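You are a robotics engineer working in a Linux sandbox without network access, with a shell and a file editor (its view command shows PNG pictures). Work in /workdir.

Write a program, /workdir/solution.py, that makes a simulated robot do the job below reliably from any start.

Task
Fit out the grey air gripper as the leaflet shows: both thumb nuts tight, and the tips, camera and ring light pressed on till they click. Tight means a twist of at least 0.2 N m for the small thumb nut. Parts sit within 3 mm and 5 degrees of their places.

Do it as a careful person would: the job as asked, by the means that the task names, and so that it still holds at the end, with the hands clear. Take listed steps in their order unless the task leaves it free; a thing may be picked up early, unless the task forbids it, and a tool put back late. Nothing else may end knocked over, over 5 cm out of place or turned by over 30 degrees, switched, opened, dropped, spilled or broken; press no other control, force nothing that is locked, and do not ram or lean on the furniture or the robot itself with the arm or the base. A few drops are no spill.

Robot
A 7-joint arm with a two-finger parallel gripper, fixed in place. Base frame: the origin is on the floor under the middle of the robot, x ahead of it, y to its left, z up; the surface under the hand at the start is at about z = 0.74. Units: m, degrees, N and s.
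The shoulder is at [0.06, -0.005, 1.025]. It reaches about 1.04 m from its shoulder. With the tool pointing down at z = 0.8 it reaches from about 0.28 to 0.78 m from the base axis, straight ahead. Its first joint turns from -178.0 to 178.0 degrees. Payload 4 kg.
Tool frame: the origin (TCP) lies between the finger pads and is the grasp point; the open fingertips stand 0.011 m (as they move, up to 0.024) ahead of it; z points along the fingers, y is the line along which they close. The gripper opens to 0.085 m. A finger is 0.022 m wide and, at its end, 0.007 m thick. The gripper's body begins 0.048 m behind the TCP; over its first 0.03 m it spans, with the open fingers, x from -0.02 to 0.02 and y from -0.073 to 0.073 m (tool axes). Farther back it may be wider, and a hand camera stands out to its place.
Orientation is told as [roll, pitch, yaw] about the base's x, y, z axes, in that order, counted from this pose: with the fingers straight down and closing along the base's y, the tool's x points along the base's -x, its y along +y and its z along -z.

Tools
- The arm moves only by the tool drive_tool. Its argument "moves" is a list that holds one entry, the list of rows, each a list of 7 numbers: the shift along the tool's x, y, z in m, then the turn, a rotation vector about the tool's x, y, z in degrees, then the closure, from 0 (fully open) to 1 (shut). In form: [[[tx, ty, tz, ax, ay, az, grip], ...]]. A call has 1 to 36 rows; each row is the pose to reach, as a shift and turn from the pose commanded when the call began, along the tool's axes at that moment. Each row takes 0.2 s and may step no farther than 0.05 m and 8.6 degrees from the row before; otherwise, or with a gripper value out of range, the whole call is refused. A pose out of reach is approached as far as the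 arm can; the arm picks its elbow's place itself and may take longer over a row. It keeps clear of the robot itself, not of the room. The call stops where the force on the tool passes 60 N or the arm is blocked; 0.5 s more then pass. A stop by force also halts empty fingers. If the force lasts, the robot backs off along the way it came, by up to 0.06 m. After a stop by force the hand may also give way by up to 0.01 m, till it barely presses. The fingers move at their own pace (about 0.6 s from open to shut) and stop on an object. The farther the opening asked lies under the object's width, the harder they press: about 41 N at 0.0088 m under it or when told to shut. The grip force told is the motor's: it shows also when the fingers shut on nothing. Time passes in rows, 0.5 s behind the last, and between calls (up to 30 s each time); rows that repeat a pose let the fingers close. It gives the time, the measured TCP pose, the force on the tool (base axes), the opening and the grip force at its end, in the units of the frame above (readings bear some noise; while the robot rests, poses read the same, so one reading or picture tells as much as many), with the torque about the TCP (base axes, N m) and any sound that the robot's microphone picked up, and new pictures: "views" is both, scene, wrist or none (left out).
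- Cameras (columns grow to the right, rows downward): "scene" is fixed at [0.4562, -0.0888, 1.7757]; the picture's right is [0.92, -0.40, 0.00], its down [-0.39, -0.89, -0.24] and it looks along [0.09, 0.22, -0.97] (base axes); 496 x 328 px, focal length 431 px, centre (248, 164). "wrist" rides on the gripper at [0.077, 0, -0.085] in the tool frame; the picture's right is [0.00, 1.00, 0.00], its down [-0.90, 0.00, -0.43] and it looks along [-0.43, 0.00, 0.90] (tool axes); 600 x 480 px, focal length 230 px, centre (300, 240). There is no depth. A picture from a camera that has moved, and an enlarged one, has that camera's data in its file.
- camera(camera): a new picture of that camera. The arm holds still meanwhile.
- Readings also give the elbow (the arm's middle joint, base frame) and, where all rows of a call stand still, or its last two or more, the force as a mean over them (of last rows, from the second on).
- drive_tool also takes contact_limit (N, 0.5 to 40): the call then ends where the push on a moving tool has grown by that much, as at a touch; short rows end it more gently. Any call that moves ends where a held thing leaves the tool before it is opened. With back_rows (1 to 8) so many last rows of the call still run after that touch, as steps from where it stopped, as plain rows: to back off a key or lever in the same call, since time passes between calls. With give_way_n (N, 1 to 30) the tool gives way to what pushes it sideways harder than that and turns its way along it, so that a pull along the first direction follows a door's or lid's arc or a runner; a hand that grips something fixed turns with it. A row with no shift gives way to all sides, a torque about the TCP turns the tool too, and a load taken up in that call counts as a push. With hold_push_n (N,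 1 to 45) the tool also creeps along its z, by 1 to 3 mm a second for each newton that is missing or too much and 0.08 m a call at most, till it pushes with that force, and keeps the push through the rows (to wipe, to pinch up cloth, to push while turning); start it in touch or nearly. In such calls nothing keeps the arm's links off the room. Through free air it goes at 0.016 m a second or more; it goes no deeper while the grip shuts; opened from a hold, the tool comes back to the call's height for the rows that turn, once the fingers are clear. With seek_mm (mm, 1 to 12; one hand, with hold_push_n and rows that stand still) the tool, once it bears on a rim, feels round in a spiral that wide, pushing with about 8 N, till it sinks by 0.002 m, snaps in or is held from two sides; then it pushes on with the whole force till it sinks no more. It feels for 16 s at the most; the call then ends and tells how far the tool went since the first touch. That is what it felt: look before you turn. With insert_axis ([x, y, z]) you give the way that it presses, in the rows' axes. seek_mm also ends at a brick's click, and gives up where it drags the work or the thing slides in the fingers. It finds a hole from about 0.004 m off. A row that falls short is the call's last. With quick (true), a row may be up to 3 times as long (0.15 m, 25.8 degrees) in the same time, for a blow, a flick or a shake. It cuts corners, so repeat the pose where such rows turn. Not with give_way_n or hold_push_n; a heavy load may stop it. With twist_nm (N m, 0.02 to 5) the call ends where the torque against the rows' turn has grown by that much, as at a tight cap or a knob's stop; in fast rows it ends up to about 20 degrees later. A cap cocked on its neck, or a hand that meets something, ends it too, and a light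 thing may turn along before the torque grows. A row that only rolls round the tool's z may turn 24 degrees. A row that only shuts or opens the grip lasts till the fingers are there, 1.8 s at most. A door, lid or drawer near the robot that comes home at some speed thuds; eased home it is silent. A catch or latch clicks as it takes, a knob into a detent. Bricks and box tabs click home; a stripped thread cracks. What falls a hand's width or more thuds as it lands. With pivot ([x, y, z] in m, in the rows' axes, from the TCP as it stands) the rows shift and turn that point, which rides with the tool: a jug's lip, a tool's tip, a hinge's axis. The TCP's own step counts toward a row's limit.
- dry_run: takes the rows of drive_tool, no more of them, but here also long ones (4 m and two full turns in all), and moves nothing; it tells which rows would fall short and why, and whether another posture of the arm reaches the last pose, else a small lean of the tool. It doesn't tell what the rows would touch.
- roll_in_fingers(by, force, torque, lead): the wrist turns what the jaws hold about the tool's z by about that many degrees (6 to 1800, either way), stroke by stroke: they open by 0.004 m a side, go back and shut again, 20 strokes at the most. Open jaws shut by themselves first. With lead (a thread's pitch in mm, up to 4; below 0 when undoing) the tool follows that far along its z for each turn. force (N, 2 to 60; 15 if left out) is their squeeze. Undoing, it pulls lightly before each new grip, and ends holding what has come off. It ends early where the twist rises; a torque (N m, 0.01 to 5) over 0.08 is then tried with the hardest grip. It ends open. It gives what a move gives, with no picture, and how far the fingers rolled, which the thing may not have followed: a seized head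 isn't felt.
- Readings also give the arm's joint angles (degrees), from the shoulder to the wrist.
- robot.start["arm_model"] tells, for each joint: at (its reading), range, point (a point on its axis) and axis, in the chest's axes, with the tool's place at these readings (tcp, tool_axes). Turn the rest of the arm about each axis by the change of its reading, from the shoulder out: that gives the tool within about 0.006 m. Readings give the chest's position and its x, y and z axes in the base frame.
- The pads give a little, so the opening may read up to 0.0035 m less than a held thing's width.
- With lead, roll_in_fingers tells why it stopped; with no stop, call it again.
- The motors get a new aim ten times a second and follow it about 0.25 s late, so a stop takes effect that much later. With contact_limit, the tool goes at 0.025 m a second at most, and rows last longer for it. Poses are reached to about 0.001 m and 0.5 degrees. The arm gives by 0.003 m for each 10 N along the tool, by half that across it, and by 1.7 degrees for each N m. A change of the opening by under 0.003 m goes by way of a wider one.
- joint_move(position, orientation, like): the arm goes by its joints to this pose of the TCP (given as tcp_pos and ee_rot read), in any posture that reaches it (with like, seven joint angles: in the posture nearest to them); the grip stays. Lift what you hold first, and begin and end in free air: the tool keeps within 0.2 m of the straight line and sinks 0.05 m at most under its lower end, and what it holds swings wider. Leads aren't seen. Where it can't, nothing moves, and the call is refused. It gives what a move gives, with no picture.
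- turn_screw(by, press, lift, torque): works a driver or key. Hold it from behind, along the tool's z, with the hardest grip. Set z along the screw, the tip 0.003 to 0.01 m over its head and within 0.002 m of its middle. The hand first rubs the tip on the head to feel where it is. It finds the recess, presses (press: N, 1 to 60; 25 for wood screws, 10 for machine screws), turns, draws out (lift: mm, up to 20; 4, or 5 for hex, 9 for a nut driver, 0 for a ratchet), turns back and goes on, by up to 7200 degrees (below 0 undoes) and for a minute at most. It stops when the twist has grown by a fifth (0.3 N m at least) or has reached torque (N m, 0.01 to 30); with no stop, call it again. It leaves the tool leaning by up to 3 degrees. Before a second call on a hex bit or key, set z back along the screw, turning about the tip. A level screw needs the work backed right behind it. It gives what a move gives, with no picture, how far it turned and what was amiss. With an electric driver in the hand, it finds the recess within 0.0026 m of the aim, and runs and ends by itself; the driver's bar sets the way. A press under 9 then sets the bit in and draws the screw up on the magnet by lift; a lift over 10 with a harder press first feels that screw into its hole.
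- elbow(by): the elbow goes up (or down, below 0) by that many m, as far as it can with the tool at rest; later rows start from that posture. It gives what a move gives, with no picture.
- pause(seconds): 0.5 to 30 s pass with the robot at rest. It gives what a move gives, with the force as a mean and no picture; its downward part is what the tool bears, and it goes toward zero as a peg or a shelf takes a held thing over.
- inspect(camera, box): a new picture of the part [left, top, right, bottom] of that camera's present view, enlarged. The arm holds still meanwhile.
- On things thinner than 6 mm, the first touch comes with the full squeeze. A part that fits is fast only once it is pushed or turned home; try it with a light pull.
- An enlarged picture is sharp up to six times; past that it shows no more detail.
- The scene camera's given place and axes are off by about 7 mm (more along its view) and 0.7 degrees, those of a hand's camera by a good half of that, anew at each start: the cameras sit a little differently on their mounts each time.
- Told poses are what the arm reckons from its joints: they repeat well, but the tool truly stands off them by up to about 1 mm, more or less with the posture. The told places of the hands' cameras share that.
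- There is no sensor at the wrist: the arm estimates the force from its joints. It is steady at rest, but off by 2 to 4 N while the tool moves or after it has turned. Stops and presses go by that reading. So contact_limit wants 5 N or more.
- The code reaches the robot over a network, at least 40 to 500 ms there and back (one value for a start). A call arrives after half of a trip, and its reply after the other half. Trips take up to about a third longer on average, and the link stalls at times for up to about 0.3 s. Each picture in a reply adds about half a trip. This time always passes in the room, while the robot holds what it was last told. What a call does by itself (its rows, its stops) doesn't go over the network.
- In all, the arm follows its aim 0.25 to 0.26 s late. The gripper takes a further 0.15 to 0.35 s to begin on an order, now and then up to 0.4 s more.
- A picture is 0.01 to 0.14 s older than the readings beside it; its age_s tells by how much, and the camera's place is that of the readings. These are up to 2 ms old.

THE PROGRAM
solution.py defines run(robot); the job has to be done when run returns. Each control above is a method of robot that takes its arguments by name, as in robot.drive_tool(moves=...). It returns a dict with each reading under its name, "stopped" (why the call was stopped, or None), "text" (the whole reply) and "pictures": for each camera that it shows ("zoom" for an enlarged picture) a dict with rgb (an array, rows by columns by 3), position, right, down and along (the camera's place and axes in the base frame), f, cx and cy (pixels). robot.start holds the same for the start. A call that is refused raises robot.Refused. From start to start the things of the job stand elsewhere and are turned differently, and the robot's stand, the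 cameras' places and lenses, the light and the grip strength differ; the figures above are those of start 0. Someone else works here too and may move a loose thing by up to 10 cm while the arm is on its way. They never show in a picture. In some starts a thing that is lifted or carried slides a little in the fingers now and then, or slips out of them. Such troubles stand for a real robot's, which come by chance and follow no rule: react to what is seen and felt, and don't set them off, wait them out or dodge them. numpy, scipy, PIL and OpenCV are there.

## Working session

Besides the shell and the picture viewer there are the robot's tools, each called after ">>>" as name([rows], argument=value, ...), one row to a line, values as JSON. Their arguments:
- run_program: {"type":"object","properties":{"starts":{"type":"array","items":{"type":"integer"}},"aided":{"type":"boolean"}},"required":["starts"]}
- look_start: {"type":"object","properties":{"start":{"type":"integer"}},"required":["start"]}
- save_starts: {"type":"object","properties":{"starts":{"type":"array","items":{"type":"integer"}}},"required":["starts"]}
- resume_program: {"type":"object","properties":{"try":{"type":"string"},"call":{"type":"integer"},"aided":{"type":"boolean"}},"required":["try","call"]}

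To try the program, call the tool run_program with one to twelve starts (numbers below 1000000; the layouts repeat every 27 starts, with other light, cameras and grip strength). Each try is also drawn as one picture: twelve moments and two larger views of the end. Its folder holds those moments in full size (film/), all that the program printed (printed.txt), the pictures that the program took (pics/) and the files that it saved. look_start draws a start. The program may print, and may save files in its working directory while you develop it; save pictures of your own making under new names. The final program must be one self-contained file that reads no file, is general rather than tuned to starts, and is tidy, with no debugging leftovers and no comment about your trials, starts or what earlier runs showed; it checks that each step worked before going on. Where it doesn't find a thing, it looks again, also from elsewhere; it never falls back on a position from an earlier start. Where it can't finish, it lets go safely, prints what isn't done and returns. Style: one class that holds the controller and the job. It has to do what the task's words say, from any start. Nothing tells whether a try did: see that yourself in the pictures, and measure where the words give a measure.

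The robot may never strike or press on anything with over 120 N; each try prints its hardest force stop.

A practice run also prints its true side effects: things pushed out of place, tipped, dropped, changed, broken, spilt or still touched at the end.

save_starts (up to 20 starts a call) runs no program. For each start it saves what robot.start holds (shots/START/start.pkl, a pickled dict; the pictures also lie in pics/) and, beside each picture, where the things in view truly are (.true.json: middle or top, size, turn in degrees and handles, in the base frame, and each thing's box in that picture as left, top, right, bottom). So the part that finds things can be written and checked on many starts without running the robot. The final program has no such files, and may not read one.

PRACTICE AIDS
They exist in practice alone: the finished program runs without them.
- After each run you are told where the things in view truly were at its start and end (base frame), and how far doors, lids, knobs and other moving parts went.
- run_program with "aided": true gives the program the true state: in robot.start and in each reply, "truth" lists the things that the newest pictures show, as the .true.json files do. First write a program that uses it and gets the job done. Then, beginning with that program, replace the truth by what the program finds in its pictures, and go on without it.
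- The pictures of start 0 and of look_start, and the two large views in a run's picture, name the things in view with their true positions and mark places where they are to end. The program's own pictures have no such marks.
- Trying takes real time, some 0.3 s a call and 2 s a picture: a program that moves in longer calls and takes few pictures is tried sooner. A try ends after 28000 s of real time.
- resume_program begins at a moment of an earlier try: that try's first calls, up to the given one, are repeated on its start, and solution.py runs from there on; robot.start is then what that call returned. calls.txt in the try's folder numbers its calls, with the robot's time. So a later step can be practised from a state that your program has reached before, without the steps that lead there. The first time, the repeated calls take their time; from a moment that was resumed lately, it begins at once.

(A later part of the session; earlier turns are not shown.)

```bash
cd /workdir && cat src/e_plan.py
```

```text
# ---------------------------------------------------------------------------- planning

OVER_PARTS = TABLE + 82.0
FINGER_ROOM = 10
HOVER = 18.0
AMPLE = 6.0
RULED_OUT = 100.0


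def arm_at(T):
    """The places of the elbow and the wrist, with the elbow up."""
    wrist = T[:3, 3] - WRIST_BEHIND * T[:3, 2]
    span = length(wrist - SHOULDER)
    out = (wrist - SHOULDER) / span
    along = (UPPER_ARM ** 2 - FOREARM ** 2 + span ** 2) / (2 * span)
    up = UP - out * out[2]
    return SHOULDER + along * out + up / length(up) * np.sqrt(max(UPPER_ARM ** 2 - along ** 2, 0)), wrist


def wrist_bend(T):
    """The tool's axes in those of the forearm, which has z along it and x upward."""
    elbow, wrist = arm_at(T)
    z = (wrist - elbow) / length(wrist - elbow)
    y = np.array([wrist[1] - SHOULDER[1], SHOULDER[0] - wrist[0], 0]) / length((wrist - SHOULDER)[:2])
    return np.array([np.cross(y, z), y, z]) @ T[:3, :3]


def roll_of(T):
    """How far the hand is twisted on the forearm."""
    bend = wrist_bend(T)
    return bearing((bend[0, 0] + bend[1, 1], bend[0, 1] - bend[1, 0]))


def with_roll(T, roll):
    return T @ level(0, 0, 0, roll_of(T) - roll)


def within_reach(T):
    """The pose, drawn in level toward the shoulder as far as need be."""
    span = T[:3, 3] - WRIST_BEHIND * T[:3, 2] - SHOULDER
    share = np.sqrt(max(WRIST_REACH ** 2 - span[2] ** 2, 1)) / length(span[:2])
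    return pose(span * (1, 1, 0) * min(share - 1, 0)) @ T


def beyond(excess):
    """The cost of breaking a limit by that much."""
    return RULED_OUT + 10 * excess if excess > 0 else 0


def strain(T):
    """The cost of the arm's posture: joints near their ends, or a wrist that is straight or bent sideways."""
    up, side, ahead = wrist_bend(T)[:, 2]
    span = length(arm_at(T)[1] - SHOULDER)
    last_joint = abs(roll_of(T) - bearing((max(-up, 0.5), side)))
    return (0.04 * max(last_joint - 110, 0) + 0.15 * max(last_joint - 150, 0) + 0.04 * max(span - 685, 0)
            + 5 * max(0.35 + up, 0) + beyond(span - WRIST_REACH - 0.1) + beyond(270 - span) + beyond(last_joint - 174)
            + beyond(100 * (-0.36 - ahead)) + beyond(100 * (abs(side) - 0.2 - 2.5 * abs(up))))


def clearance(movers, T, obstacles, enough=AMPLE):
    """The gap between what rides on the tool at T and the obstacles, all (shape, pose); no more than enough."""
    gap = enough
    middles = np.array([apply(P, thing.middle) for thing, P in obstacles])
    for mover, M in movers:
        back = inverse(T @ M)
        for away, (thing, P) in zip(distance(mover, apply(back, middles)), obstacles):
            if away - thing.radius < gap:
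                for one, other, S in ((thing, mover, back @ P), (mover, thing, inverse(back @ P))):
                    points = apply(S, one.points)
                    points = points[((points > other.low - enough) & (points < other.high + enough)).all(1)]
                    if len(points):
                        gap = min(gap, distance(other, points).min())
    return gap


def path_clearance(movers, path, obstacles, enough=AMPLE):
    gap = enough
    for T in path:
        gap = clearance(movers, T, obstacles, gap)
        if gap < 1:
            break
    return gap


def squeeze(gap):
    """The cost of passing things with so small a gap."""
    return 20 / max(gap, 1.3) - 20 / AMPLE + beyond(1.3 - gap)


def blindness(T, points, obstacles):
    """The cost of having these points hidden from the hand's camera."""
    lost = np.zeros(len(points), bool)
    for thing, P in obstacles:
        lost |= hidden(thing, apply(inverse(P) @ T, HAND_EYE), apply(inverse(P), points))
    return 6 * lost.mean() + 20 * (lost.mean() > 0.7)


def line(A, B, step, turn=7.5):
    """The poses after A on the straight way to B."""
    shift, spin = (inverse(A) @ B)[:3, 3], turn_of(inverse(A) @ B)
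    count = int(max(length(shift) / step, length(spin) / turn)) + 1
    return [A @ pose(shift * k / count, spin * k / count) for k in range(1, count + 1)]


def climb(T, height, step):
    """The poses after T on the way up to that height, within reach."""
    return [within_reach(P) for P in line(T, raised(T, max(height - T[2, 3], 0)), step)]


def swing(A, B, step):
    """The poses after A on a way to B on which the last joint turns evenly, and so stays off its ends."""
    axis = np.cross(A[:3, 2], B[:3, 2])
    lean = axis / max(length(axis), 1e-9) * angle_between(A[:3, 2], B[:3, 2])
    rolls = roll_of(A), roll_of(B)
    count = int(max(apart(A, B) / step, turn_between(A, B) / 8)) + 1
    while True:
        path = []
        for share in np.linspace(0, 1, count + 1):
            T = pose(turn=lean * share) @ A
            T[:3, 3] = A[:3, 3] + share * (B[:3, 3] - A[:3, 3])
            path.append(with_roll(within_reach(T), np.interp(share, (0, 1), rolls)))
        worst = max(map(turn_between, path, path[1:]))
        if worst < 8.2 or count > 150:
            return path[1:]
        count = int(count * worst / 8) + 1


def crossing(A, B, movers, obstacles):
    """The lowest height at which the tool gets from over A to over B with room to spare, or None."""
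    height = max(T[2, 3] + max(OVER_PARTS - lowest(movers, T), 0) for T in (A, B))
    room = np.clip(apart(A, B) + 2 * turn_between(A, B), 1.2, 18)
    for height in height + np.arange(0, 300, 20):
        start, end = (within_reach(raised(T, height - T[2, 3])) for T in (A, B))
        if all(clearance(movers, T, obstacles, room) >= room for T in swing(start, end, 15)):
            return height
    return None


def cheapest(trials):
    """The result, with its cost, of a trial that is about the cheapest; or None.

    A trial is (cost, steps). Its steps yield further costs and last the result; they run only while it may still win.
    """
    queue = [(cost, number, steps) for number, (cost, steps) in enumerate(trials)]
    heapq.heapify(queue)
    while queue and queue[0][0] < RULED_OUT:
        cost, number, steps = queue[0]
        for step in steps:
            if isinstance(step, Record):
                step.cost = cost
                return step
            cost += step
            if cost > queue[0][0] + 0.5:
                break
        heapq.heapreplace(queue, (cost, number, steps))
    return None


def way_out(T, movers, obstacles, sidesteps):
    """The best way up from T: one of the sidesteps, then a climb."""
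    def steps(sidestep):
        corner = within_reach(pose(sidestep) @ T)
        yield beyond(strain(corner) - RULED_OUT)
        yield 0.5 * squeeze(path_clearance(movers, [corner] + climb(corner, TABLE + 210, 12), obstacles))
        yield from (beyond(least - clearance(movers, P, obstacles)) for P in line(T, corner, 5))
        yield Record(sidestep=corner[:3, 3] - T[:3, 3])

    least = min(clearance(movers, T, obstacles) - 0.4, 2)
    return cheapest((0.03 * length(sidestep), steps(sidestep)) for sidestep in sidesteps)


def hand(opening):
    return [(hand_shape(round(opening)), np.eye(4))]


def hold_at(grip, yaw, tilt, shift, bite):
    """The tool's pose in a part's frame, and its cost. The bite is the share of the grip line that the pads pass."""
    frame = level(*grip.spots.mean(0), yaw) @ POINTING_DOWN @ pose(turn=(0, tilt, 0)) @ pose((shift, 0, 0))
    across, _, along = apply(inverse(frame), grip.spots).T
    depth = along.min() + bite * (np.ptp(along) + 2)
    borne = grip.span * np.mean(np.clip(np.min([10.5 - np.abs(across), depth - along, along - depth + 36], 0), 0, 1))
    share = min(borne / min(grip.span, 28), 1)
    return Record(pose=frame @ pose((0, 0, depth - tip_ahead(grip.width))), width=grip.width,
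                  cost=grip.cost + 7 * (1 - share) ** 2 + 0.2 * abs(shift) + beyond(4 - borne))


@functools.lru_cache(None)
def usual_holds(name):
    return [hold for kind in KINDS if kind.name == name for grip in kind.grips
            for choice in itertools.product(grip.bearings, [-7, 7, *range(-180, 180, 15)], (0, -4, 4, -7.5, 7.5),
                                            (0.3, 0.45, 0.6, 0.72, 0.85, 1))
            if (hold := hold_at(grip, *choice)).cost < RULED_OUT]


def lean_cost(T):
    lean = np.degrees(np.arccos(np.clip(-T[2, 2], -1, 1)))
    return 0.02 * lean + 0.0006 * lean ** 2 + beyond(lean - 66)


def plan_placing(kind, width, hold, places, obstacles, now=None):
    """Which of the places suits a part when the tool has the pose hold in the part's frame; or None."""
    def steps(place, T):
        hover = raised(T, kind.entry + HOVER)
        yield strain(T) + beyond(strain(hover) - RULED_OUT)
        yield beyond(TABLE + (1.4 if now is None else -3) - lowest(hand(width), T))
        yield 0.5 * squeeze(clearance(hand(width), T, obstacles))
        yield squeeze(path_clearance(hand(width + FINGER_ROOM), [raised(T, by) for by in (0, 12, 30, 55)], obstacles))
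        yield 0.1 * blindness(hover, apply(place.pose, [UP * (kind.entry + 1)]), obstacles)
        yield Record(place=place, tool=T, hover=hover)

    def first_cost(T):
        return lean_cost(T) + (0 if now is None else 0.008 * turn_between(now, T) + 0.001 * apart(now, T))

    return cheapest((first_cost(place.pose @ hold), steps(place, place.pose @ hold)) for place in places)


def usual_grasps(part, worst):
    """(hold, opening, tool pose) for those of the usual holds that shut level and cost less than worst."""
    for hold, spin in itertools.product(usual_holds(part.kind.name), part.kind.spins):
        T = part.pose @ spin @ hold.pose
        if abs(T[2, 1]) < 0.1 and T[2, 2] < -0.4 and hold.cost + lean_cost(T) < worst:
            yield hold, hold.width + FINGER_ROOM, T


def cramped_grasps(part, obstacles):
    """(hold, opening, tool pose) that are bred for the room round this part; the hand may also lean sideways."""
    def grasp(x, grip, yaw):
        hold = hold_at(grip, yaw + x[0], *x[1:4])
        pads = pose((0, 0, tip_ahead(grip.width)))
        return hold, grip.width + 7, part.pose @ hold.pose @ pads @ pose(turn=(x[4], 0, 0)) @ inverse(pads)

    def cost(*choice):
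        hold, opening, T = grasp(*choice)
        gap = min(clearance(hand(opening), P, obstacles) for P in (T, within_reach(T @ pose((0, 0, -25)))))
        return (hold.cost + lean_cost(T) + strain(T) + squeeze(gap) + 20 * abs(T[2, 1])
                + beyond(TABLE + 1.6 - lowest(hand(opening) + hand(hold.width), T)))

    tilts = (-65, 65) if part.pose[2, 2] > 0.9 else (-180, 180)
    for grip in part.kind.grips:
        anyhow = part.kind.spin == ANY_SPIN or len(grip.bearings) > 2
        for yaw in range(0, 360, 90) if anyhow or part.kind.spin == 90 else grip.bearings:
            bounds = [(-45, 45) if anyhow else (-4, 4), tilts, (-8, 8), (0.2, 1), (-8, 8)]
            bred = differential_evolution(cost, bounds, (grip, yaw), maxiter=25, popsize=6, polish=False, seed=0,
                                          x0=(0, 0, 0, 0.5, 0))
            yield from (grasp(x, grip, yaw) for x in bred.population)


def plan_picking(part, grasps, places, obstacles, now):
    """The best of the grasps by which a part can leave the table and go to one of the places; or None."""
    kind, placings = part.kind, {}
    flat = [np.array([np.cos(a), np.sin(a), 0]) for a in np.arange(12) * np.pi / 6]

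    def steps(hold, opening, T):
        opened, shut = hand(opening), hand(hold.width)
        yield strain(T)
        yield beyond(TABLE + 1.4 - lowest(shut, T))
        room = clearance(opened, T, obstacles)
        yield squeeze(room)
        yield beyond(-0.3 - clearance(shut, hold.pose, [(kind.bulk, np.eye(4))], 1))
        key = hold.pose.tobytes()
        if key not in placings:
            placings[key] = plan_placing(kind, hold.width, hold.pose, places, obstacles)
        yield placings[key].cost if placings[key] else RULED_OUT
        backs = [-T[:3, 2], *(side * np.cross(T[:3, 1], UP) for side in (1, -1))]
        coming = way_out(T, opened, obstacles, [3 * UP] + [3 * UP + back * by for back in backs for by in (15, 30, 50)])
        yield coming.cost if coming else RULED_OUT
        corner = pose(coming.sidestep) @ T
        hover = within_reach(raised(corner, max(OVER_PARTS - lowest(opened, corner), 0)))
        yield blindness(hover, apply(part.pose, kind.bulk.points[::4]), obstacles)
        leaving = way_out(T, shut + [(kind.bulk, inverse(hold.pose))], obstacles,
                          [3 * UP, coming.sidestep] + [3 * UP + way * by for way in flat for by in (10, 25, 50)])
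        yield leaving.cost if leaving else RULED_OUT
        yield Record(tool=T, hold=hold, opening=opening, hover=hover, way_in=coming.sidestep,
                     way_out=leaving.sidestep, room=room, places=places)

    return cheapest((hold.cost + lean_cost(T) + 20 * abs(T[2, 1]) + 0.006 * turn_between(now, T), steps(hold, opening, T))
                    for hold, opening, T in grasps)


def roomy_spot(near, obstacles):
    """A spot on the table in easy reach, with room all round it; the first obstacle is the body."""
    def cost(spot):
        room = min(distance(thing, apply(inverse(P), [spot + 40 * UP]))[0] for thing, P in obstacles)
        return max(110 - room, 0) + 0.1 * length(spot - near)

    spots = apply(obstacles[0][1], [(x, y, 0) for x in range(-280, 281, 40) for y in range(-240, 1, 40)])
    return min((spot for spot in spots if 400 < length((spot - SHOULDER)[:2]) < 640), key=cost)


def table_places(kind, spot, rests):
    return [Record(pose=level(*spot[:2], 0, bearing(spot - SHOULDER) + yaw) @ rest @ level(0, 0, 0, spin), seat=None)
            for rest in rests for spin in range(0, 360, max(kind.spin, 180)) for yaw in range(0, 360, 30)]


def stopovers(part, obstacles):
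    """Lists of places on the table that bring the part nearer to standing upright and free, the best list first.

    A part that lies across the arm's reach, with its top away from the body, is the easiest to stand up.
    """
    kind, spot = part.kind, roomy_spot(part.pose[:3, 3], obstacles)
    yield table_places(kind, spot, [kind.rests[int(part.pose[2, 2] < -0.9)]])
    if part.pose[2, 2] < 0.9:
        places = table_places(kind, spot, [max(kind.rests, key=lambda rest: rest[2, :3] @ part.pose[2, :3])])
        across = np.cross(UP, spot - SHOULDER) / length((spot - SHOULDER)[:2])
        across *= np.sign(across @ (spot - obstacles[0][1][:3, 3]))
        best = max(place.pose[:3, 2] @ across for place in places)
        yield [place for place in places if place.pose[:3, 2] @ across > best - 0.01]


def plan_transfer(part, places, obstacles, now):
    """How to take a part straight to one of the places, or else to a free spot for a better hold; or None."""
    plan = plan_picking(part, usual_grasps(part, 3.6), places, obstacles, now) if places else None
    for bred in (False, True):
        if plan is None or plan.cost > (11 if bred else 6):
            grasps = list(cramped_grasps(part, obstacles) if bred else usual_grasps(part, RULED_OUT))
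            others = (plan_picking(part, grasps, stopover, obstacles, now) for stopover in stopovers(part, obstacles))
            other = next(filter(None, others), None)
            if other and (plan is None or other.cost + 3 * (plan.places is places) < plan.cost):
                plan = other
    return plan


def pose_change(kind, old, new):
    """The least motion that takes a part from the old pose to one that looks like the new."""
    yaw = bearing((inverse(new) @ old)[:, 0])
    if kind.spin != ANY_SPIN:
        yaw -= wrap(yaw, kind.spin)
    return new @ level(0, 0, 0, yaw) @ inverse(old)
```

```bash
cd /workdir && cat src/d_see.py
```

```text
# ---------------------------------------------------------------------------- finding things in pictures


def make_view(picture, camera, screens=()):
    """A picture with its camera's pose and what screens it: (shape, pose in the camera's frame)."""
    rgb = np.ascontiguousarray(picture["rgb"])
    return Record(rgb=rgb, smooth=cv2.GaussianBlur(rgb.astype(np.float32), (0, 0), 0.8), f=picture["f"],
                  centre=np.array([picture["cx"], picture["cy"]]) - 0.5, camera=camera, screens=list(screens))


def told_camera(picture):
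    T = np.eye(4)
    T[:3, :3] = Rotation.from_matrix(np.c_[picture["right"], picture["down"], picture["along"]]).as_matrix()
    T[:3, 3] = 1000 * np.asarray(picture["position"])
    return T


def pixel_of(view, points):
    return project(view, apply(inverse(view.camera), points))


def point_at(view, pixel, height):
    """Where the pixel's ray meets the level plane of that height."""
    ray = view.camera[:3, :3] @ np.r_[(np.asarray(pixel) - view.centre) / view.f, 1]
    return view.camera[:3, 3] + ray * (height - view.camera[2, 3]) / min(ray[2], -1e-3)


def paint(canvas, view, solids, T, value=1, origin=(0, 0)):
    """Fills in the outlines of convex solids that have the pose T in the camera's frame."""
    for piece in solids:
        points = apply(T, piece)
        front, behind = points[points[:, 2] > 10], points[points[:, 2] <= 10, None]
        if len(front):
            cuts = front + (behind - front) * (10 - front[:, 2:]) / (behind - front)[..., 2:]
            points = np.vstack([front, cuts.reshape(-1, 3)])
            outline = cv2.convexHull(np.round((project(view, points) - origin) * 8).astype(np.int32))
            cv2.fillConvexPoly(canvas, outline, value, shift=3)
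    return canvas


def covered(view, things, grow=0):
    """The mask of the pixels under these (shape, pose in the camera's frame)."""
    canvas = np.zeros(view.rgb.shape[:2], np.uint8)
    for thing, T in things:
        paint(canvas, view, thing.solids, T)
    return cv2.dilate(canvas, np.ones((2 * grow + 1,) * 2, np.uint8)) > 0


def table_colour(view):
    """The colour of the table, which is the large warm surface in a wide picture."""
    pixels = view.smooth[::3, ::3].reshape(-1, 3)
    pixels = pixels[pixels.mean(1) > 60]
    warmth = np.log((pixels[:, 0] + 1) / (pixels[:, 2] + 1))
    return np.median(pixels[np.abs(warmth - np.percentile(warmth, 85)) < 0.05], axis=0)


def tints(view, table):
    """For each pixel, as logarithms against the table: red over green, blue over green, brightness."""
    red, green, blue = np.moveaxis(np.log(view.smooth / table + 0.03), 2, 0)
    return red - green, blue - green, (red + green + blue) / 3


def plan_view(view, values, xs, ys, height):
    """The picture's values laid out on a level grid."""
    grid = np.stack([*np.meshgrid(xs, ys), np.full((len(ys), len(xs)), height)], axis=-1)
    return cv2.remap(values.astype(np.float32), pixel_of(view, grid).astype(np.float32), None, cv2.INTER_LINEAR)


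def is_grey(red, blue, bright):
    return (blue - red > 0.19) | (bright < -1.0)


def is_white(red, blue, bright):
    return (blue - red > 0.075) & (blue - red < 0.195) & (bright > -1.0)


def find_large_thing(views, colour, thing, surround, heights, around, radius, yaws, widest=None, cell=5.0):
    """The pose on the table at which the shape best covers pixels of that colour, and its surround none.

    Both are compared with the pictures in slices at these heights. Regions over the widest size don't count.
    """
    xs, ys = (np.arange(c - radius, c + radius, cell) for c in around[:2])
    layers = np.zeros((len(heights), len(ys), len(xs)), np.float32)
    for view in views:
        votes = np.where(colour(*tints(view, table_colour(view))), 1.0, -1.0) * ~covered(view, view.screens, 4)
        for layer, z in zip(layers, heights):
            plan = plan_view(view, votes, xs, ys, TABLE + z)
            if widest and z:
                disc = cv2.getStructuringElement(cv2.MORPH_ELLIPSE, (int(widest / cell),) * 2)
                plan[(cv2.morphologyEx((plan >= 0).astype(np.uint8), cv2.MORPH_OPEN, disc) > 0) & (plan > 0)] = 0
            layer += plan
    half = int(length(surround.corners[:, :2]).max() / cell) + 1
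    flat = np.array([(x, y, 0) for y in range(-half, half + 1) for x in range(-half, half + 1)]) * cell
    inside, outside = (np.array([(distance(solid, flat + (0, 0, z)) < cell / 2).reshape(2 * half + 1, -1) for z in heights])
                       for solid in (thing, surround))
    best = (-np.inf, None)
    for yaw in yaws:
        spin = cv2.getRotationMatrix2D((half, half), -float(yaw), 1)
        score = sum(cv2.filter2D(layer, -1, cv2.warpAffine(kernel, spin, kernel.shape), borderType=cv2.BORDER_CONSTANT)
                    for layer, kernel in zip(layers, inside / inside.sum() - outside / outside.sum()))
        row, column = np.unravel_index(score.argmax(), score.shape)
        if score[row, column] > best[0]:
            best = (score[row, column], level(xs[column], ys[row], TABLE, yaw))
    return best[1]


def seen_from(view, things):
    """These (shape, pose) in the camera's frame, with the view's own screens."""
    back = inverse(view.camera)
    return view.screens + [(thing, back @ T) for thing, T in things]


def refine(views, thing, T, spread, reaches, others=(), frame=None):
    """The pose near T that fits the pictures' edges, and the share of its edges that was found.

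    The spread tells how far it may shift along and turn about the frame's axes. The other things may screen it.
    """
    middle = apply(T, thing.middle)
    frame = pose(middle) if frame is None else frame
    local, free = inverse(frame) @ T, np.flatnonzero(spread)

    def moved(x):
        change = np.zeros(6)
        change[free] = x[:-1]
        return frame @ pose(change[:3], change[3:]) @ local

    def sighting(view):
        # The last parameter slides it along the line of sight, since blur alters how large a thing looks.
        back = inverse(view.camera)
        ray = apply(back, middle) / length(apply(back, middle))
        return view, thing, lambda x: pose(ray * x[-1]) @ back @ moved(x), seen_from(view, others)

    x, shares = fit_edges([sighting(view) for view in views], [*np.asarray(spread)[free], 40 / thing.radius], reaches)
    return moved(x), shares.mean()


def colour_mask(kind, tint):
    """The pixels of the part's colour, with the shaded ones beside them."""
    own = kind.colour(*tint)
    beside = cv2.dilate(own.view(np.uint8), np.ones((5, 5), np.uint8)) > 0
    return own | (beside & (tint[2] < -0.4)) | (kind.dark & (tint[2] < -0.8))


def match_outline(view, thing, T, mask, open_to_view, slack):
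    """How well the thing's outline can be laid on the mask by a shift of up to slack, and that shift in pixels."""
    seen = inverse(view.camera) @ T
    pixels = project(view, apply(seen, thing.corners))
    scale = view.f / max(apply(seen, thing.middle)[2], 50)
    rim, slack = int(5 * scale) + 2, int(slack * scale) + 1
    low = np.floor(pixels.min(0)) - rim
    size = np.minimum(np.ceil(pixels.max(0)) + rim - low + 1, 900).astype(int)
    inside = paint(np.zeros(size[::-1], np.float32), view, thing.solids, seen, origin=low)
    around = cv2.dilate(inside, np.ones((2 * rim + 1,) * 2, np.uint8)) - inside

    def count(where, stamp):
        window = cv2.warpAffine(where.view(np.uint8), np.c_[np.eye(2), slack - low], tuple(size + 2 * slack))
        return cv2.matchTemplate(window.astype(np.float32), stamp, cv2.TM_CCORR)

    due = 0.8 * count(open_to_view, inside) + 0.2 * inside.sum()
    score = count(mask, inside) / (due + count(mask, around) + 1)
    row, column = np.unravel_index(score.argmax(), score.shape)
    return score[row, column], np.array([column, row]) - slack


def rest_on_table(view, kind, pixel, mask, open_to_view, fixed):
    """How a part that shows about this pixel rests on the table, with a score for the match."""
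    def matches(rest):
        middle = apply(rest, kind.bulk.middle)
        for yaw in range(0, kind.spin if abs(rest[2, 2]) > 0.9 else 360, ANY_SPIN):
            centred = level(0, 0, 0, yaw) @ level(*-middle[:2], 0) @ rest
            T = level(*point_at(view, pixel, middle[2])[:2], 0) @ centred
            score, shift = match_outline(view, kind.bulk, T, mask, open_to_view, 0.7 * kind.bulk.radius)
            yield (score - 0.1 * (rest is not kind.rests[0]),
                   level(*point_at(view, pixel + shift, middle[2])[:2], 0) @ centred)

    ranked = [sorted(matches(rest), key=lambda guess: -guess[0]) for rest in kind.rests]
    guesses = heapq.nlargest(4, itertools.chain(*ranked), key=lambda guess: guess[0])
    best = Record(kind=kind, pose=guesses[0][1], score=0.0, rivals=[T for rank in ranked for _, T in rank[:4]])
    for score, guess in guesses:
        if score > max(0.45, guesses[0][0] - 0.12):
            T, share = refine([view], kind.shape, guess, (3, 3, 0, 0, 0, 10), (4, 3, 2, 2), fixed)
            if score * share > best.score:
                best.pose, best.score = T, score * share
                best.dev = (round(float(score), 2), round(float(share), 2))  #DEV
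    return best


def spot_parts(view, table, body, fixed):
    """The loose parts that a wide picture shows on the table; the fixed things are (shape, pose)."""
    tint, found = tints(view, table), []
    screened = covered(view, seen_from(view, fixed), 2)
    fittings = covered(view, seen_from(view, [(Record(solids=both_sides([AIR_FITTING])), body)]), 2)
    others = covered(view, seen_from(view, [(thing, T) for thing, T in fixed if thing is not BODY_BULK]), 2)
    for kind in KINDS:
        seeds = kind.colour(*tint) & ~(screened if kind is RING else others | (fittings & (kind is FINGER)))
        mask = seeds | (colour_mask(kind, tint) & ~screened)
        open_to_view = mask | ~screened
        seeds = cv2.morphologyEx(seeds.view(np.uint8), cv2.MORPH_OPEN, np.ones((3, 3), np.uint8))
        _, _, stats, centres = cv2.connectedComponentsWithStats(seeds)
        for area, centre in sorted(zip(stats[1:, cv2.CC_STAT_AREA], map(tuple, centres[1:])), reverse=True):
            place = point_at(view, centre, TABLE + kind.bulk.middle[2])
            size = (kind.bulk.radius * view.f / apply(inverse(view.camera), place)[2]) ** 2
            if not max(12, 0.1 * size) < area < 5 * size or length(place - body[:3, 3]) > 650:
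                continue
            part = rest_on_table(view, kind, centre, mask, open_to_view, fixed)
            if part.score > 0.27 and not any(other.kind is kind and apart(other.pose, part.pose) < 14 for other in found):
                found.append(part)
        screened |= covered(view, seen_from(view, [(part.kind.bulk, part.pose) for part in found]), 2)
    return found


def likeness(view, table, kind, T, others, slack=3):
    """How well the part's colour fills its outline near T, the share of it that is in sight, and the best shift."""
    screens = seen_from(view, others)
    points = apply(inverse(view.camera) @ T, kind.bulk.points)
    in_sight = in_picture(view, project(view, points)) & (points[:, 2] > 30)
    for screen, S in screens:
        in_sight &= ~hidden(screen, inverse(S)[:3, 3], apply(inverse(S), points), -0.6)
    if not in_sight.any():
        return 0.0, 0.0, np.zeros(3)
    tint, screened = tints(view, table), covered(view, screens, 1)
    mask = (colour_mask(kind, tint) & ~screened) | (kind.colour(*tint) & (kind is not RING))
    score, shift = match_outline(view, kind.bulk, T, mask, mask | ~screened, slack)
    return score, in_sight.mean(), view.camera[:3, :2] @ shift * points[:, 2].mean() / view.f


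def settle(views, thing, guesses, spread, reaches, others=(), frame=None):
    """The best of the fits that start from these guesses."""
    return max((refine(views, thing, T, spread, reaches, others, frame) for T in guesses), key=lambda fit: fit[1])


def calibrate(views, mount, body):
    """The camera's mount and the body's pose from close pictures all round it, and the shares of edges found."""
    tools = [view.camera @ inverse(mount) for view in views]
    guesses = [body @ pose((x, y, 0)) for x, y in ((0, 0), (0, 12), (0, -12), (12, 0), (-12, 0))]
    seen = [settle([view], BODY, guesses, (10, 10, 5, 0, 0, 2), (12, 8, 5, 3, 2, 1.5))[0] for view in views]
    rows = np.vstack([np.c_[np.eye(3)[:, :2], -tool[:3, :3]] for tool in tools])
    start = np.zeros(9 + 3 * len(views))
    start[:5] = np.linalg.lstsq(rows, np.ravel([T[:3, 3] - body[:3, 3] for T in seen]), rcond=None)[0]

    def poses(x):
        return pose(x[2:5]) @ mount @ pose(turn=x[5:8]), pose((*x[:2], 0)) @ body @ level(0, 0, 0, x[8])

    def place(k, x):
        camera, thing = poses(x)
        return inverse(pose(x[9 + 3 * k:12 + 3 * k]) @ tools[k] @ camera) @ thing

    sightings = [(view, BODY, functools.partial(place, k), view.screens) for k, view in enumerate(views)]
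    x, shares = fit_edges(sightings, [20, 20, 8, 8, 8, 1, 1, 1, 3] + [0.2] * 3 * len(views), (4, 3, 2, 1.5, 1, 1), start)
    return *poses(x), shares


def find_leaflet(views, body):
    """The pose of the leaflet on its easel, and the share of its edges that was found."""
    yaw = bearing(body[:, 0])
    T = find_large_thing(views, is_white, LEAFLET_FACE, LEAFLET_SURROUND, (0, 15, 35, 70, 110, 150), apply(body, (0, 250, 0)), 650,
                        yaw + np.arange(-48, 49, 3), cell=8.0)
    return refine(views[1:], LEAFLET_FACE, T, (20, 20, 0, 0, 0, 4), (20, 14, 10, 6, 4), [(BODY_BULK, body)])
```

```bash
cd /workdir && cat src/a_geom.py src/b_models.py src/c_fit.py
```

```text
"""Fits out the air gripper: fingers, thumb nuts, rubber tips, camera and ring light.

Lengths are in millimetres and angles in degrees; metres appear only in the robot's calls.
Poses are 4 x 4 matrices.
"""
import functools
import heapq
import itertools
from types import SimpleNamespace as Record

import cv2
import numpy as np
from scipy.optimize import differential_evolution
from scipy.spatial import ConvexHull
from scipy.spatial.transform import Rotation

# ---------------------------------------------------------------------------- poses


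def pose(place=(0, 0, 0), turn=(0, 0, 0)):
    """The pose with this origin, turned by a rotation vector."""
    T = np.eye(4)
    T[:3, :3] = cv2.Rodrigues(np.radians(np.asarray(turn, float)))[0]
    T[:3, 3] = place
    return T


def level(x, y, z, yaw=0.0):
    return pose((x, y, z), (0, 0, yaw))


def inverse(T):
    back = np.eye(4)
    back[:3, :3] = T[:3, :3].T
    back[:3, 3] = -T[:3, 3] @ T[:3, :3]
    return back


def apply(T, points):
    return np.asarray(points, float) @ T[:3, :3].T + T[:3, 3]


def raised(T, by):
    return pose((0, 0, by)) @ T


def turn_of(T):
    return Rotation.from_matrix(T[:3, :3]).as_rotvec(degrees=True)


def apart(A, B):
    return length(A[:3, 3] - B[:3, 3])


def turn_between(A, B):
    return np.degrees(np.arccos(np.clip(((A[:3, :3] * B[:3, :3]).sum() - 1) / 2, -1, 1)))


def bearing(vector):
    return np.degrees(np.arctan2(vector[1], vector[0]))


def angle_between(a, b):
    return np.degrees(np.arctan2(np.linalg.norm(np.cross(a, b)), np.dot(a, b)))


def wrap(angle, period=360.0):
    return (angle + period / 2) % period - period / 2


def length(vector):
    return np.linalg.norm(vector, axis=-1)


# ---------------------------------------------------------------------------- shapes


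def block(xs, ys, zs):
    """Corners of a box with these ranges."""
    return np.array(list(itertools.product(xs, ys, zs)), float)


def turned(profile, x=0.0, y=0.0, sides=40):
    """Corners of a turned piece with this profile of (radius, height)."""
    a = np.arange(sides) * 2 * np.pi / sides
    return np.vstack([np.c_[x + r * np.cos(a), y + r * np.sin(a), np.full(sides, z)] for r, z in profile])


def shape(solids, circles=(), spacing=1.5):
    """A thing made of convex solids and of flat circles (x, y, z, radius, facing up or down).

    It holds each solid's planes, and points along all edges with the two faces that meet there.
    """
    corners, planes, rows = [], [], []

    def add_edge(piece, a, b, face_a, face_b):
        first = sum(map(len, corners))
        span = length(piece[a] - piece[b]) / spacing
        count = max(1, int(span))
        rows.extend((first + a, first + b, (k + 0.5) / count, span / count, *face_a, *face_b) for k in range(count))

    for piece in solids:
        hull = ConvexHull(piece)
        planes.append(np.unique(hull.equations.round(5), axis=0))
        for i, neighbours in enumerate(hull.neighbors):
            for k, j in enumerate(neighbours):
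                if i < j and hull.equations[i, :3] @ hull.equations[j, :3] < 0.9999:
                    add_edge(piece, *np.delete(hull.simplices[i], k), hull.equations[i, :3], hull.equations[j, :3])
        corners.append(piece)
    for x, y, z, radius, up in circles:
        piece = turned([(radius, z)], x, y)
        for k in range(len(piece)):
            add_edge(piece, k, (k + 1) % len(piece), (0, 0, up), (0, 0, up))
        corners.append(piece)
    rows, corners = np.array(rows), np.vstack(corners)
    a, b = corners[rows[:, 0].astype(int)], corners[rows[:, 1].astype(int)]
    bend = (rows[:, 4:7] * rows[:, 7:]).sum(1)
    low, high = corners.min(0), corners.max(0)
    return Record(solids=list(solids), planes=planes, corners=corners, low=low, high=high, middle=(low + high) / 2,
                  radius=length(corners - (low + high) / 2).max(), points=a + rows[:, 2:3] * (b - a),
                  tangents=(b - a) / length(b - a)[:, None], weights=np.sqrt(rows[:, 3]),
                  rows=rows,  #DEV
                  faces=(rows[:, 4:7], rows[:, 7:]), sharp=(bend < 0.8) | (bend > 0.9999))


def hidden(thing, eye, points, margin=-0.05):
    """Which points the thing, grown by the margin, hides from the eye; all in the thing's frame."""
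    out = np.zeros(len(points), bool)
    for planes in thing.planes:
        start = points @ planes[:, :3].T + planes[:, 3] - margin
        rate = planes[:, :3] @ eye + planes[:, 3] - margin - start
        cross = -start / np.where(np.abs(rate) < 1e-9, 1e-9, rate)
        enter = np.where(rate <= -1e-9, cross, 0).max(1, initial=0)
        leave = np.where(rate > -1e-9, cross, 1).min(1, initial=1)
        out |= enter < leave
    return out


def lowest(things, T=np.eye(4)):
    """The height of the lowest corner of these (shape, pose), all moved by T."""
    return min(apply(T @ P, thing.corners)[:, 2].min() for thing, P in things)


def distance(thing, points):
    """How far the points, in the thing's frame, are at least outside it."""
    return np.min([(points @ planes[:, :3].T + planes[:, 3]).max(1) for planes in thing.planes], axis=0)


# ---------------------------------------------------------------------------- the robot

TABLE = 740.0
SHOULDER = np.array([60.0, 0.0, 1025.0])
UPPER_ARM, FOREARM, WRIST_BEHIND, WRIST_REACH = 420.8, 314.3, 309.5, 718.0
FULL_OPENING = 85.2
UP = np.array([0.0, 0.0, 1.0])
POINTING_DOWN = np.diag([-1.0, 1.0, -1.0, 1.0])
HAND_EYE = np.array([77.0, 0.0, -85.0])
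NOMINAL_MOUNT = pose((77, 0, -85), (0, -25.5, 0)) @ level(0, 0, 0, 90)  #DEV


def tip_ahead(opening):
    """How far the fingertips stand ahead of the TCP; they swing forward as they shut."""
    return np.sqrt(57.5 ** 2 - (opening / 2 - 5.7) ** 2) - 33.0


def slab(half_depth, outline):
    """Corners of a plate with this outline in y and z."""
    return np.array([(x, y, z) for x in (-half_depth, half_depth) for y, z in outline], float)


@functools.lru_cache(None)
def hand_shape(opening, whole=True):
    """The gripper in the tool's frame; the whole hand has the camera and the wrist too."""
    h, t = opening / 2, tip_ahead(opening)
    swing = np.radians(46 * (1 - opening / FULL_OPENING) - 7)
    ky, kz = 30.6 + 31.7 * np.cos(swing), -83.5 + 31.7 * np.sin(swing)
    side = [np.vstack([block((-x, x), (h, h + 7.5), (t - z,)) for x, z in ((9, 0), (11, 2), (11, 38))]),
            slab(7.5, [(h + 7, t - 7), (h + 12, t - 9), (h + 14.5, t - 14), (h + 14.5, t - 45), (h + 7, t - 45)]),
            slab(14, [(h + 2, t - 38), (h + 14, t - 38), (h + 30, t - 46), (h + 32, t - 51), (ky + 6, kz + 3),
                      (ky + 5, kz - 5), (31, -92), (20, -80)]),
            slab(19.5, [(h + 2, t - 39), (h + 12, t - 39), (h + 14, t - 46), (20, -82), (7, -78)])]
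    palm = np.vstack([block((-17, 17), (-22, 22), (-62,)), turned([(41, -84), (41, -142)], sides=12)])
    rest = [turned([(41, -142), (48, -200), (48, -350)], sides=8), block((-54, -30), (-21, 21), (-114, -76)),
            np.vstack([block((60, 102), (-17, 17), (-116, -74)), block((36,), (-6, 6), (-124, -110))]),
            block((30, 80), (-48, 48), (-162, -134))]
    return shape(side + [piece * (1, -1, 1) for piece in side] + [palm] + rest * whole, spacing=5)


# ---------------------------------------------------------------------------- the things
# The body's x runs along its jaws, and the camera's socket is on its -y side.

JAW_TOP, STUD_X, SOCKET_Y, NUT_SEAT = 95.0, 66.0, -62.0, 103.0
THREAD_PITCH, THREAD_LENGTH = 1.0, 6.3


def both_sides(solids):
    return solids + [piece * (-1, 1, 1) for piece in solids]


BODY = shape([block((-85.4, 85.4), (-25.7, 25.7), (30.7, 84.6)), turned([(43.8, 0), (43.8, 4.9)], sides=60),
              turned([(28.6, 4.9), (28.6, 30.7)]), block((-18.9, 18.9), (-81, -25.7), (49.6, 54.3)),
              block((-19, 19), (-81, -78.4), (54.3, 64.1)), block((-19, 19), (-45.5, -42.9), (54.3, 64.1))]
             + both_sides([block((16.45, 19.05), (-81, -42.9), (54.3, 64.1)),
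                           block((14.5, 81.3), (-12.4, 12.4), (84.6, JAW_TOP)),
                           turned([(2.92, JAW_TOP), (2.92, 114.6), (2, 115.9)], STUD_X),
                           turned([(2.45, JAW_TOP), (2.45, 100.2), (1.25, 101.9)], 40)]))
AIR_FITTING = block((49.5, 60.5), (-38, -26), (39, 52))
BODY_BULK = shape([block((-86, 86), (-26, 26), (30, 85)), turned([(45, 0), (45, 6)], sides=16),
                   turned([(29.5, 6), (29.5, 30)], sides=12), block((-19, 19), (-81, -26), (49, 55)),
                   block((-19, 19), (-81, -43), (55, 64.5)), block((-82, 82), (-13, 13), (85, JAW_TOP))]
                  + both_sides([block((63, 69), (-3, 3), (JAW_TOP, 116)), AIR_FITTING]), spacing=4)
BODY_SURROUND = shape([block((-110, 110), (62, 95), (-1, 1)), block((-60, 60), (-140, -106), (-1, 1))]
                      + both_sides([block((111, 146), (-70, 70), (-1, 1)), block((52, 111), (-100, -62), (-1, 1))]),
                      spacing=50)
LEAFLET_SURROUND = shape([block((-240, 240), (-150, -108), (-1, 1))]
                         + both_sides([slab(20, [(-96.5, 0), (60, 265), (63, 263), (-93, 0)]) + (240, 0, 0)]), spacing=50)
LEAFLET_FACE = shape([slab(210, [(-96.5, 0), (60, 265), (63, 263), (-93, 0)])], spacing=8)
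LEAFLET_BULK = shape([slab(220, [(-108, 0), (53, 275), (70, 275), (108, 0)])], spacing=8)


def kind_of_part(name, blocks, profiles, circles, colour, grips, spin, rests, entry, dark=False, snaps=True):
    """A sort of part. It stands on its origin, and looks the same after each spin about its z.

    The colour is a test of a pixel's tints, and a dark part has black pieces too. A grip is (width, the ends of the
    line that the pads bear on, bearings of the hand, cost). The rests are the turns in which it can lie when it has
    toppled, and the entry is how far it slides onto its seat.
    """
    def solids(sides):
        return [block(*ranges) for ranges in blocks] + [turned(profile, x, sides=sides) for x, profile in profiles]

    bulk = shape(solids(16), spacing=4)
    grips = [Record(width=width, spots=np.linspace(a, b, 20), span=length(np.subtract(a, b)), bearings=bearings, cost=cost)
             for width, a, b, bearings, cost in grips]
    turns = [pose(turn=turn) for turn in [(0, 0, 0), *rests]]
    return Record(name=name, shape=shape(solids(40), circles, spacing=1.0), bulk=bulk, colour=colour, dark=dark,
                  grips=grips, spins=[level(0, 0, 0, yaw) for yaw in range(0, 360, spin)], spin=spin, entry=entry, snaps=snaps,
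                  rests=[raised(turn, TABLE - lowest([(bulk, turn)])) for turn in turns])


ANY_SPIN = 15
FINGER = kind_of_part(
    "finger", [((-31.7, 31.7), (-9.75, 9.75), (0, 7.9)), ((-31.6, -20.4), (-7.85, 7.85), (7.9, 54.7))],
    [(-26, [(3, 54.7), (3, 63.8), (1.8, 66)])], [(-8, 0, 7.9, 3.05, 1), (18, 0, 7.9, 3.55, 1)],
    lambda red, blue, bright: np.where(bright > 0.15, (blue - red > 0.58) & (blue > 0.25), (blue - red > 0.75) & (blue > 0.42)),
    [(16, (-26, 0, 14), (-26, 0, 54), (0, 180), 0), (12, (-26, 0, 14), (-26, 0, 54), (90, 270), 1.5),
     (20, (0, 0, 4), (30, 0, 4), (0, 180), 4), (6, (-26, 0, 56), (-26, 0, 64), range(0, 360, 30), 5)],
    spin=360, rests=[(92, 0, 0), (-92, 0, 0), (0, -90, 0)], entry=21, dark=True, snaps=False)
NUT = kind_of_part(
    "thumb nut", [], [(0, [(8.1, 0), (8.1, 4.9)]), (0, [(12.3, 4.9), (12.8, 5.7), (12.8, 14.1), (12.3, 14.9)])],
    [(0, 0, 14.9, 3.3, 1), (0, 0, 0, 3.3, -1)],
    lambda red, blue, bright: np.where(bright > 0.3, blue - red < 0.07, blue < -0.3) & (red > -0.25) & (red < 0.45),
    [(26, (0, 0, 5.5), (0, 0, 14.5), (0,), 0)], spin=ANY_SPIN, rests=[(0, 90, 0), (0, 180, 0), (0, 44, 0)], entry=6.7, snaps=False)
TIP = kind_of_part(
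    "rubber tip", [], [(0, [(7.5, 0), (7.5, 17.8), (4.3, 25.3)])], [(0, 0, 0, 3.3, -1)],
    lambda red, blue, bright: red > 0.5,
    [(15, (0, 0, 2), (0, 0, 17.5), (0,), 0)], spin=ANY_SPIN, rests=[(0, 90, 0)], entry=11)
CAMERA = kind_of_part(
    "camera", [((-14.25, 14.25), (-14.25, 14.25), (0, 29.5))],
    [(0, [(13, 29.5), (13, 39.6)]), (0, [(10.05, 39.6), (10.05, 52), (8.85, 54.6)])], [],
    lambda red, blue, bright: (red < -0.35) & (blue < 0.1),
    [(29, (0, 0, 11), (0, 0, 29), (0,), 0), (20, (0, 0, 41), (0, 0, 52), range(0, 90, 15), 3.5)],
    spin=90, rests=[(0, 90, 0)], entry=10, dark=True)
RING = kind_of_part(
    "ring light", [], [(0, [(22, 0), (22, 12)])],
    [(0, 0, 12.95, 20.5, 1), (0, 0, 12.95, 12.35, 1), (0, 0, 12, 10.4, 1), (0, 0, 0, 10.4, -1)],
    lambda red, blue, bright: ((blue - red > 0.08) & (blue - red < 0.5) & (red > -0.3)) | (bright < -0.9),
    [(44, (0, 0, 1.5), (0, 0, 12), (0,), 0)], spin=ANY_SPIN, rests=[(0, 90, 0), (0, 180, 0)], entry=15, dark=True)
KINDS = (FINGER, NUT, TIP, CAMERA, RING)


def leaflet_seats():
    """Where the parts go: each on the body, or on the part of another seat. A nut's seat is the start of its thread."""
    def seat(kind, local, host=None):
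        return Record(kind=kind, local=local, host=host, pose=None, fast=False)

    fingers = [seat(FINGER, level(0, 0, 0, yaw) @ level(48, 0, JAW_TOP)) for yaw in (0, 180)]
    camera = seat(CAMERA, level(0, SOCKET_Y, 55.2))
    return [*fingers, *(seat(NUT, level(x, 0, NUT_SEAT + THREAD_LENGTH)) for x in (STUD_X, -STUD_X)),
            *(seat(TIP, level(-26, 0, 55), finger) for finger in fingers), camera, seat(RING, level(0, 0, 40.1), camera)]



# ---------------------------------------------------------------------------- edge fitting


def project(view, points):
    """Array coordinates (column, row) of points in the camera's frame."""
    return view.f * points[..., :2] / np.maximum(points[..., 2:], 1.0) + view.centre


def in_picture(view, pixels, border=3):
    rows, columns = view.rgb.shape[:2]
    return ((pixels >= border) & (pixels <= (columns - 1 - border, rows - 1 - border))).all(-1)


def visible_edges(view, thing, T, screens=()):
    """Indices of the edge points in sight. T and the screens' poses are in the camera's frame."""
    eye = inverse(T)[:3, 3]
    rays = eye - thing.points
    a, b = ((face * rays).sum(1) > 0 for face in thing.faces)
    index = np.flatnonzero(np.where(thing.sharp, a | b, a != b))
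    index = index[in_picture(view, project(view, apply(T, thing.points[index])))]
    index = index[~hidden(thing, eye, thing.points[index])]
    for screen, S in screens:
        back = inverse(S)
        index = index[~hidden(screen, back[:3, 3], apply(back @ T, thing.points[index]), 0.6)]
    return index


def edge_offsets(view, pixels, normals, reach, keep=5):
    """Offsets and strengths of the strongest picture edges along each normal."""
    steps = np.arange(-reach - 2, reach + 3)
    line = pixels[:, None] + steps[:, None] * normals[:, None]
    side = normals[:, None, ::-1] * (1, -1)
    profile = sum(cv2.remap(view.smooth, (line + k * side).astype(np.float32), None, cv2.INTER_LINEAR,
                            borderMode=cv2.BORDER_REPLICATE) for k in (-1.5, 0, 1.5)) / 3
    slope = length(profile[:, 2:] - profile[:, :-2])
    before, here, after = slope[:, :-2], slope[:, 1:-1], slope[:, 2:]
    contrast = here / (6 + 0.1 * profile[:, 2:-2].mean(2))
    strength = np.where((here > before) & (here >= after) & (contrast > 0.6), contrast / (contrast + 1.5), 0)
    offset = steps[2:-2] + 0.5 * (after - before) / np.maximum(2 * here - before - after, 1e-6)
    best = np.argsort(-strength, axis=1)[:, :keep]
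    strength = np.take_along_axis(strength, best, 1)
    return np.where(strength > 0, np.take_along_axis(offset, best, 1), 1e3), strength


def fit_edges(sightings, spread, reaches, start=None):
    """Finds the parameters that lay the shapes' edges on the pictures' edges.

    A sighting is (view, shape, function from the parameters to its pose in the camera's frame, screens).
    The spread is the parameters' expected size and the reaches are the search widths, round by round.
    Returns the parameters and, for each sighting, the share of its edges that was found.
    """
    spread = np.asarray(spread, float)
    x = np.zeros(len(spread)) if start is None else np.array(start, float)
    shares = np.zeros(len(sightings))
    for reach in reaches:
        terms = []
        for number, (view, thing, place, screens) in enumerate(sightings):
            T = place(x)
            index = visible_edges(view, thing, T, screens)
            if len(index) < 8:
                continue
            points = thing.points[index]
            pixels = project(view, apply(T, points))
            along = project(view, apply(T, points + 0.1 * thing.tangents[index])) - pixels
            normals = along[:, ::-1] * (1, -1) / np.maximum(length(along), 1e-9)[:, None]
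            scale = view.f / np.median(apply(T, points)[:, 2])
            slopes = np.stack([((project(view, apply(place(x + step), points)) - pixels) * normals).sum(1) / 0.01
                               for step in 0.01 * np.eye(len(x))], axis=1)
            width = int(max(3, reach * scale))
            weight = np.clip(length(along) / (0.1 * scale), 0, 1) * thing.weights[index]
            terms.append((number, slopes, *edge_offsets(view, pixels, normals, width), width, scale, weight))
        change = np.zeros(len(x))
        for narrowing in (0.6, 0.5, 0.4, 0.3, 0.25):
            normal, right = np.diag(spread ** -2.0), -x / spread ** 2
            for number, slopes, offsets, strengths, width, scale, weight in terms:
                sigma = narrowing * width
                miss = offsets - (slopes @ change)[:, None]
                belief = strengths ** 2 * np.exp(-0.5 * (miss / sigma) ** 2)
                total = belief.sum(1) + 1e-12
                trust = weight * total / (total + 0.08) / max(sigma, 0.25 * scale) ** 2
                normal += slopes.T @ (slopes * trust[:, None])
                right += slopes.T @ (trust * (belief * offsets).sum(1) / total)
                shares[number] = np.average(np.abs(miss).min(1) < max(1.2, 0.4 * scale), weights=weight + 1e-9)
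            change = np.linalg.solve(normal, right)
        x += change
    return x, shares
```

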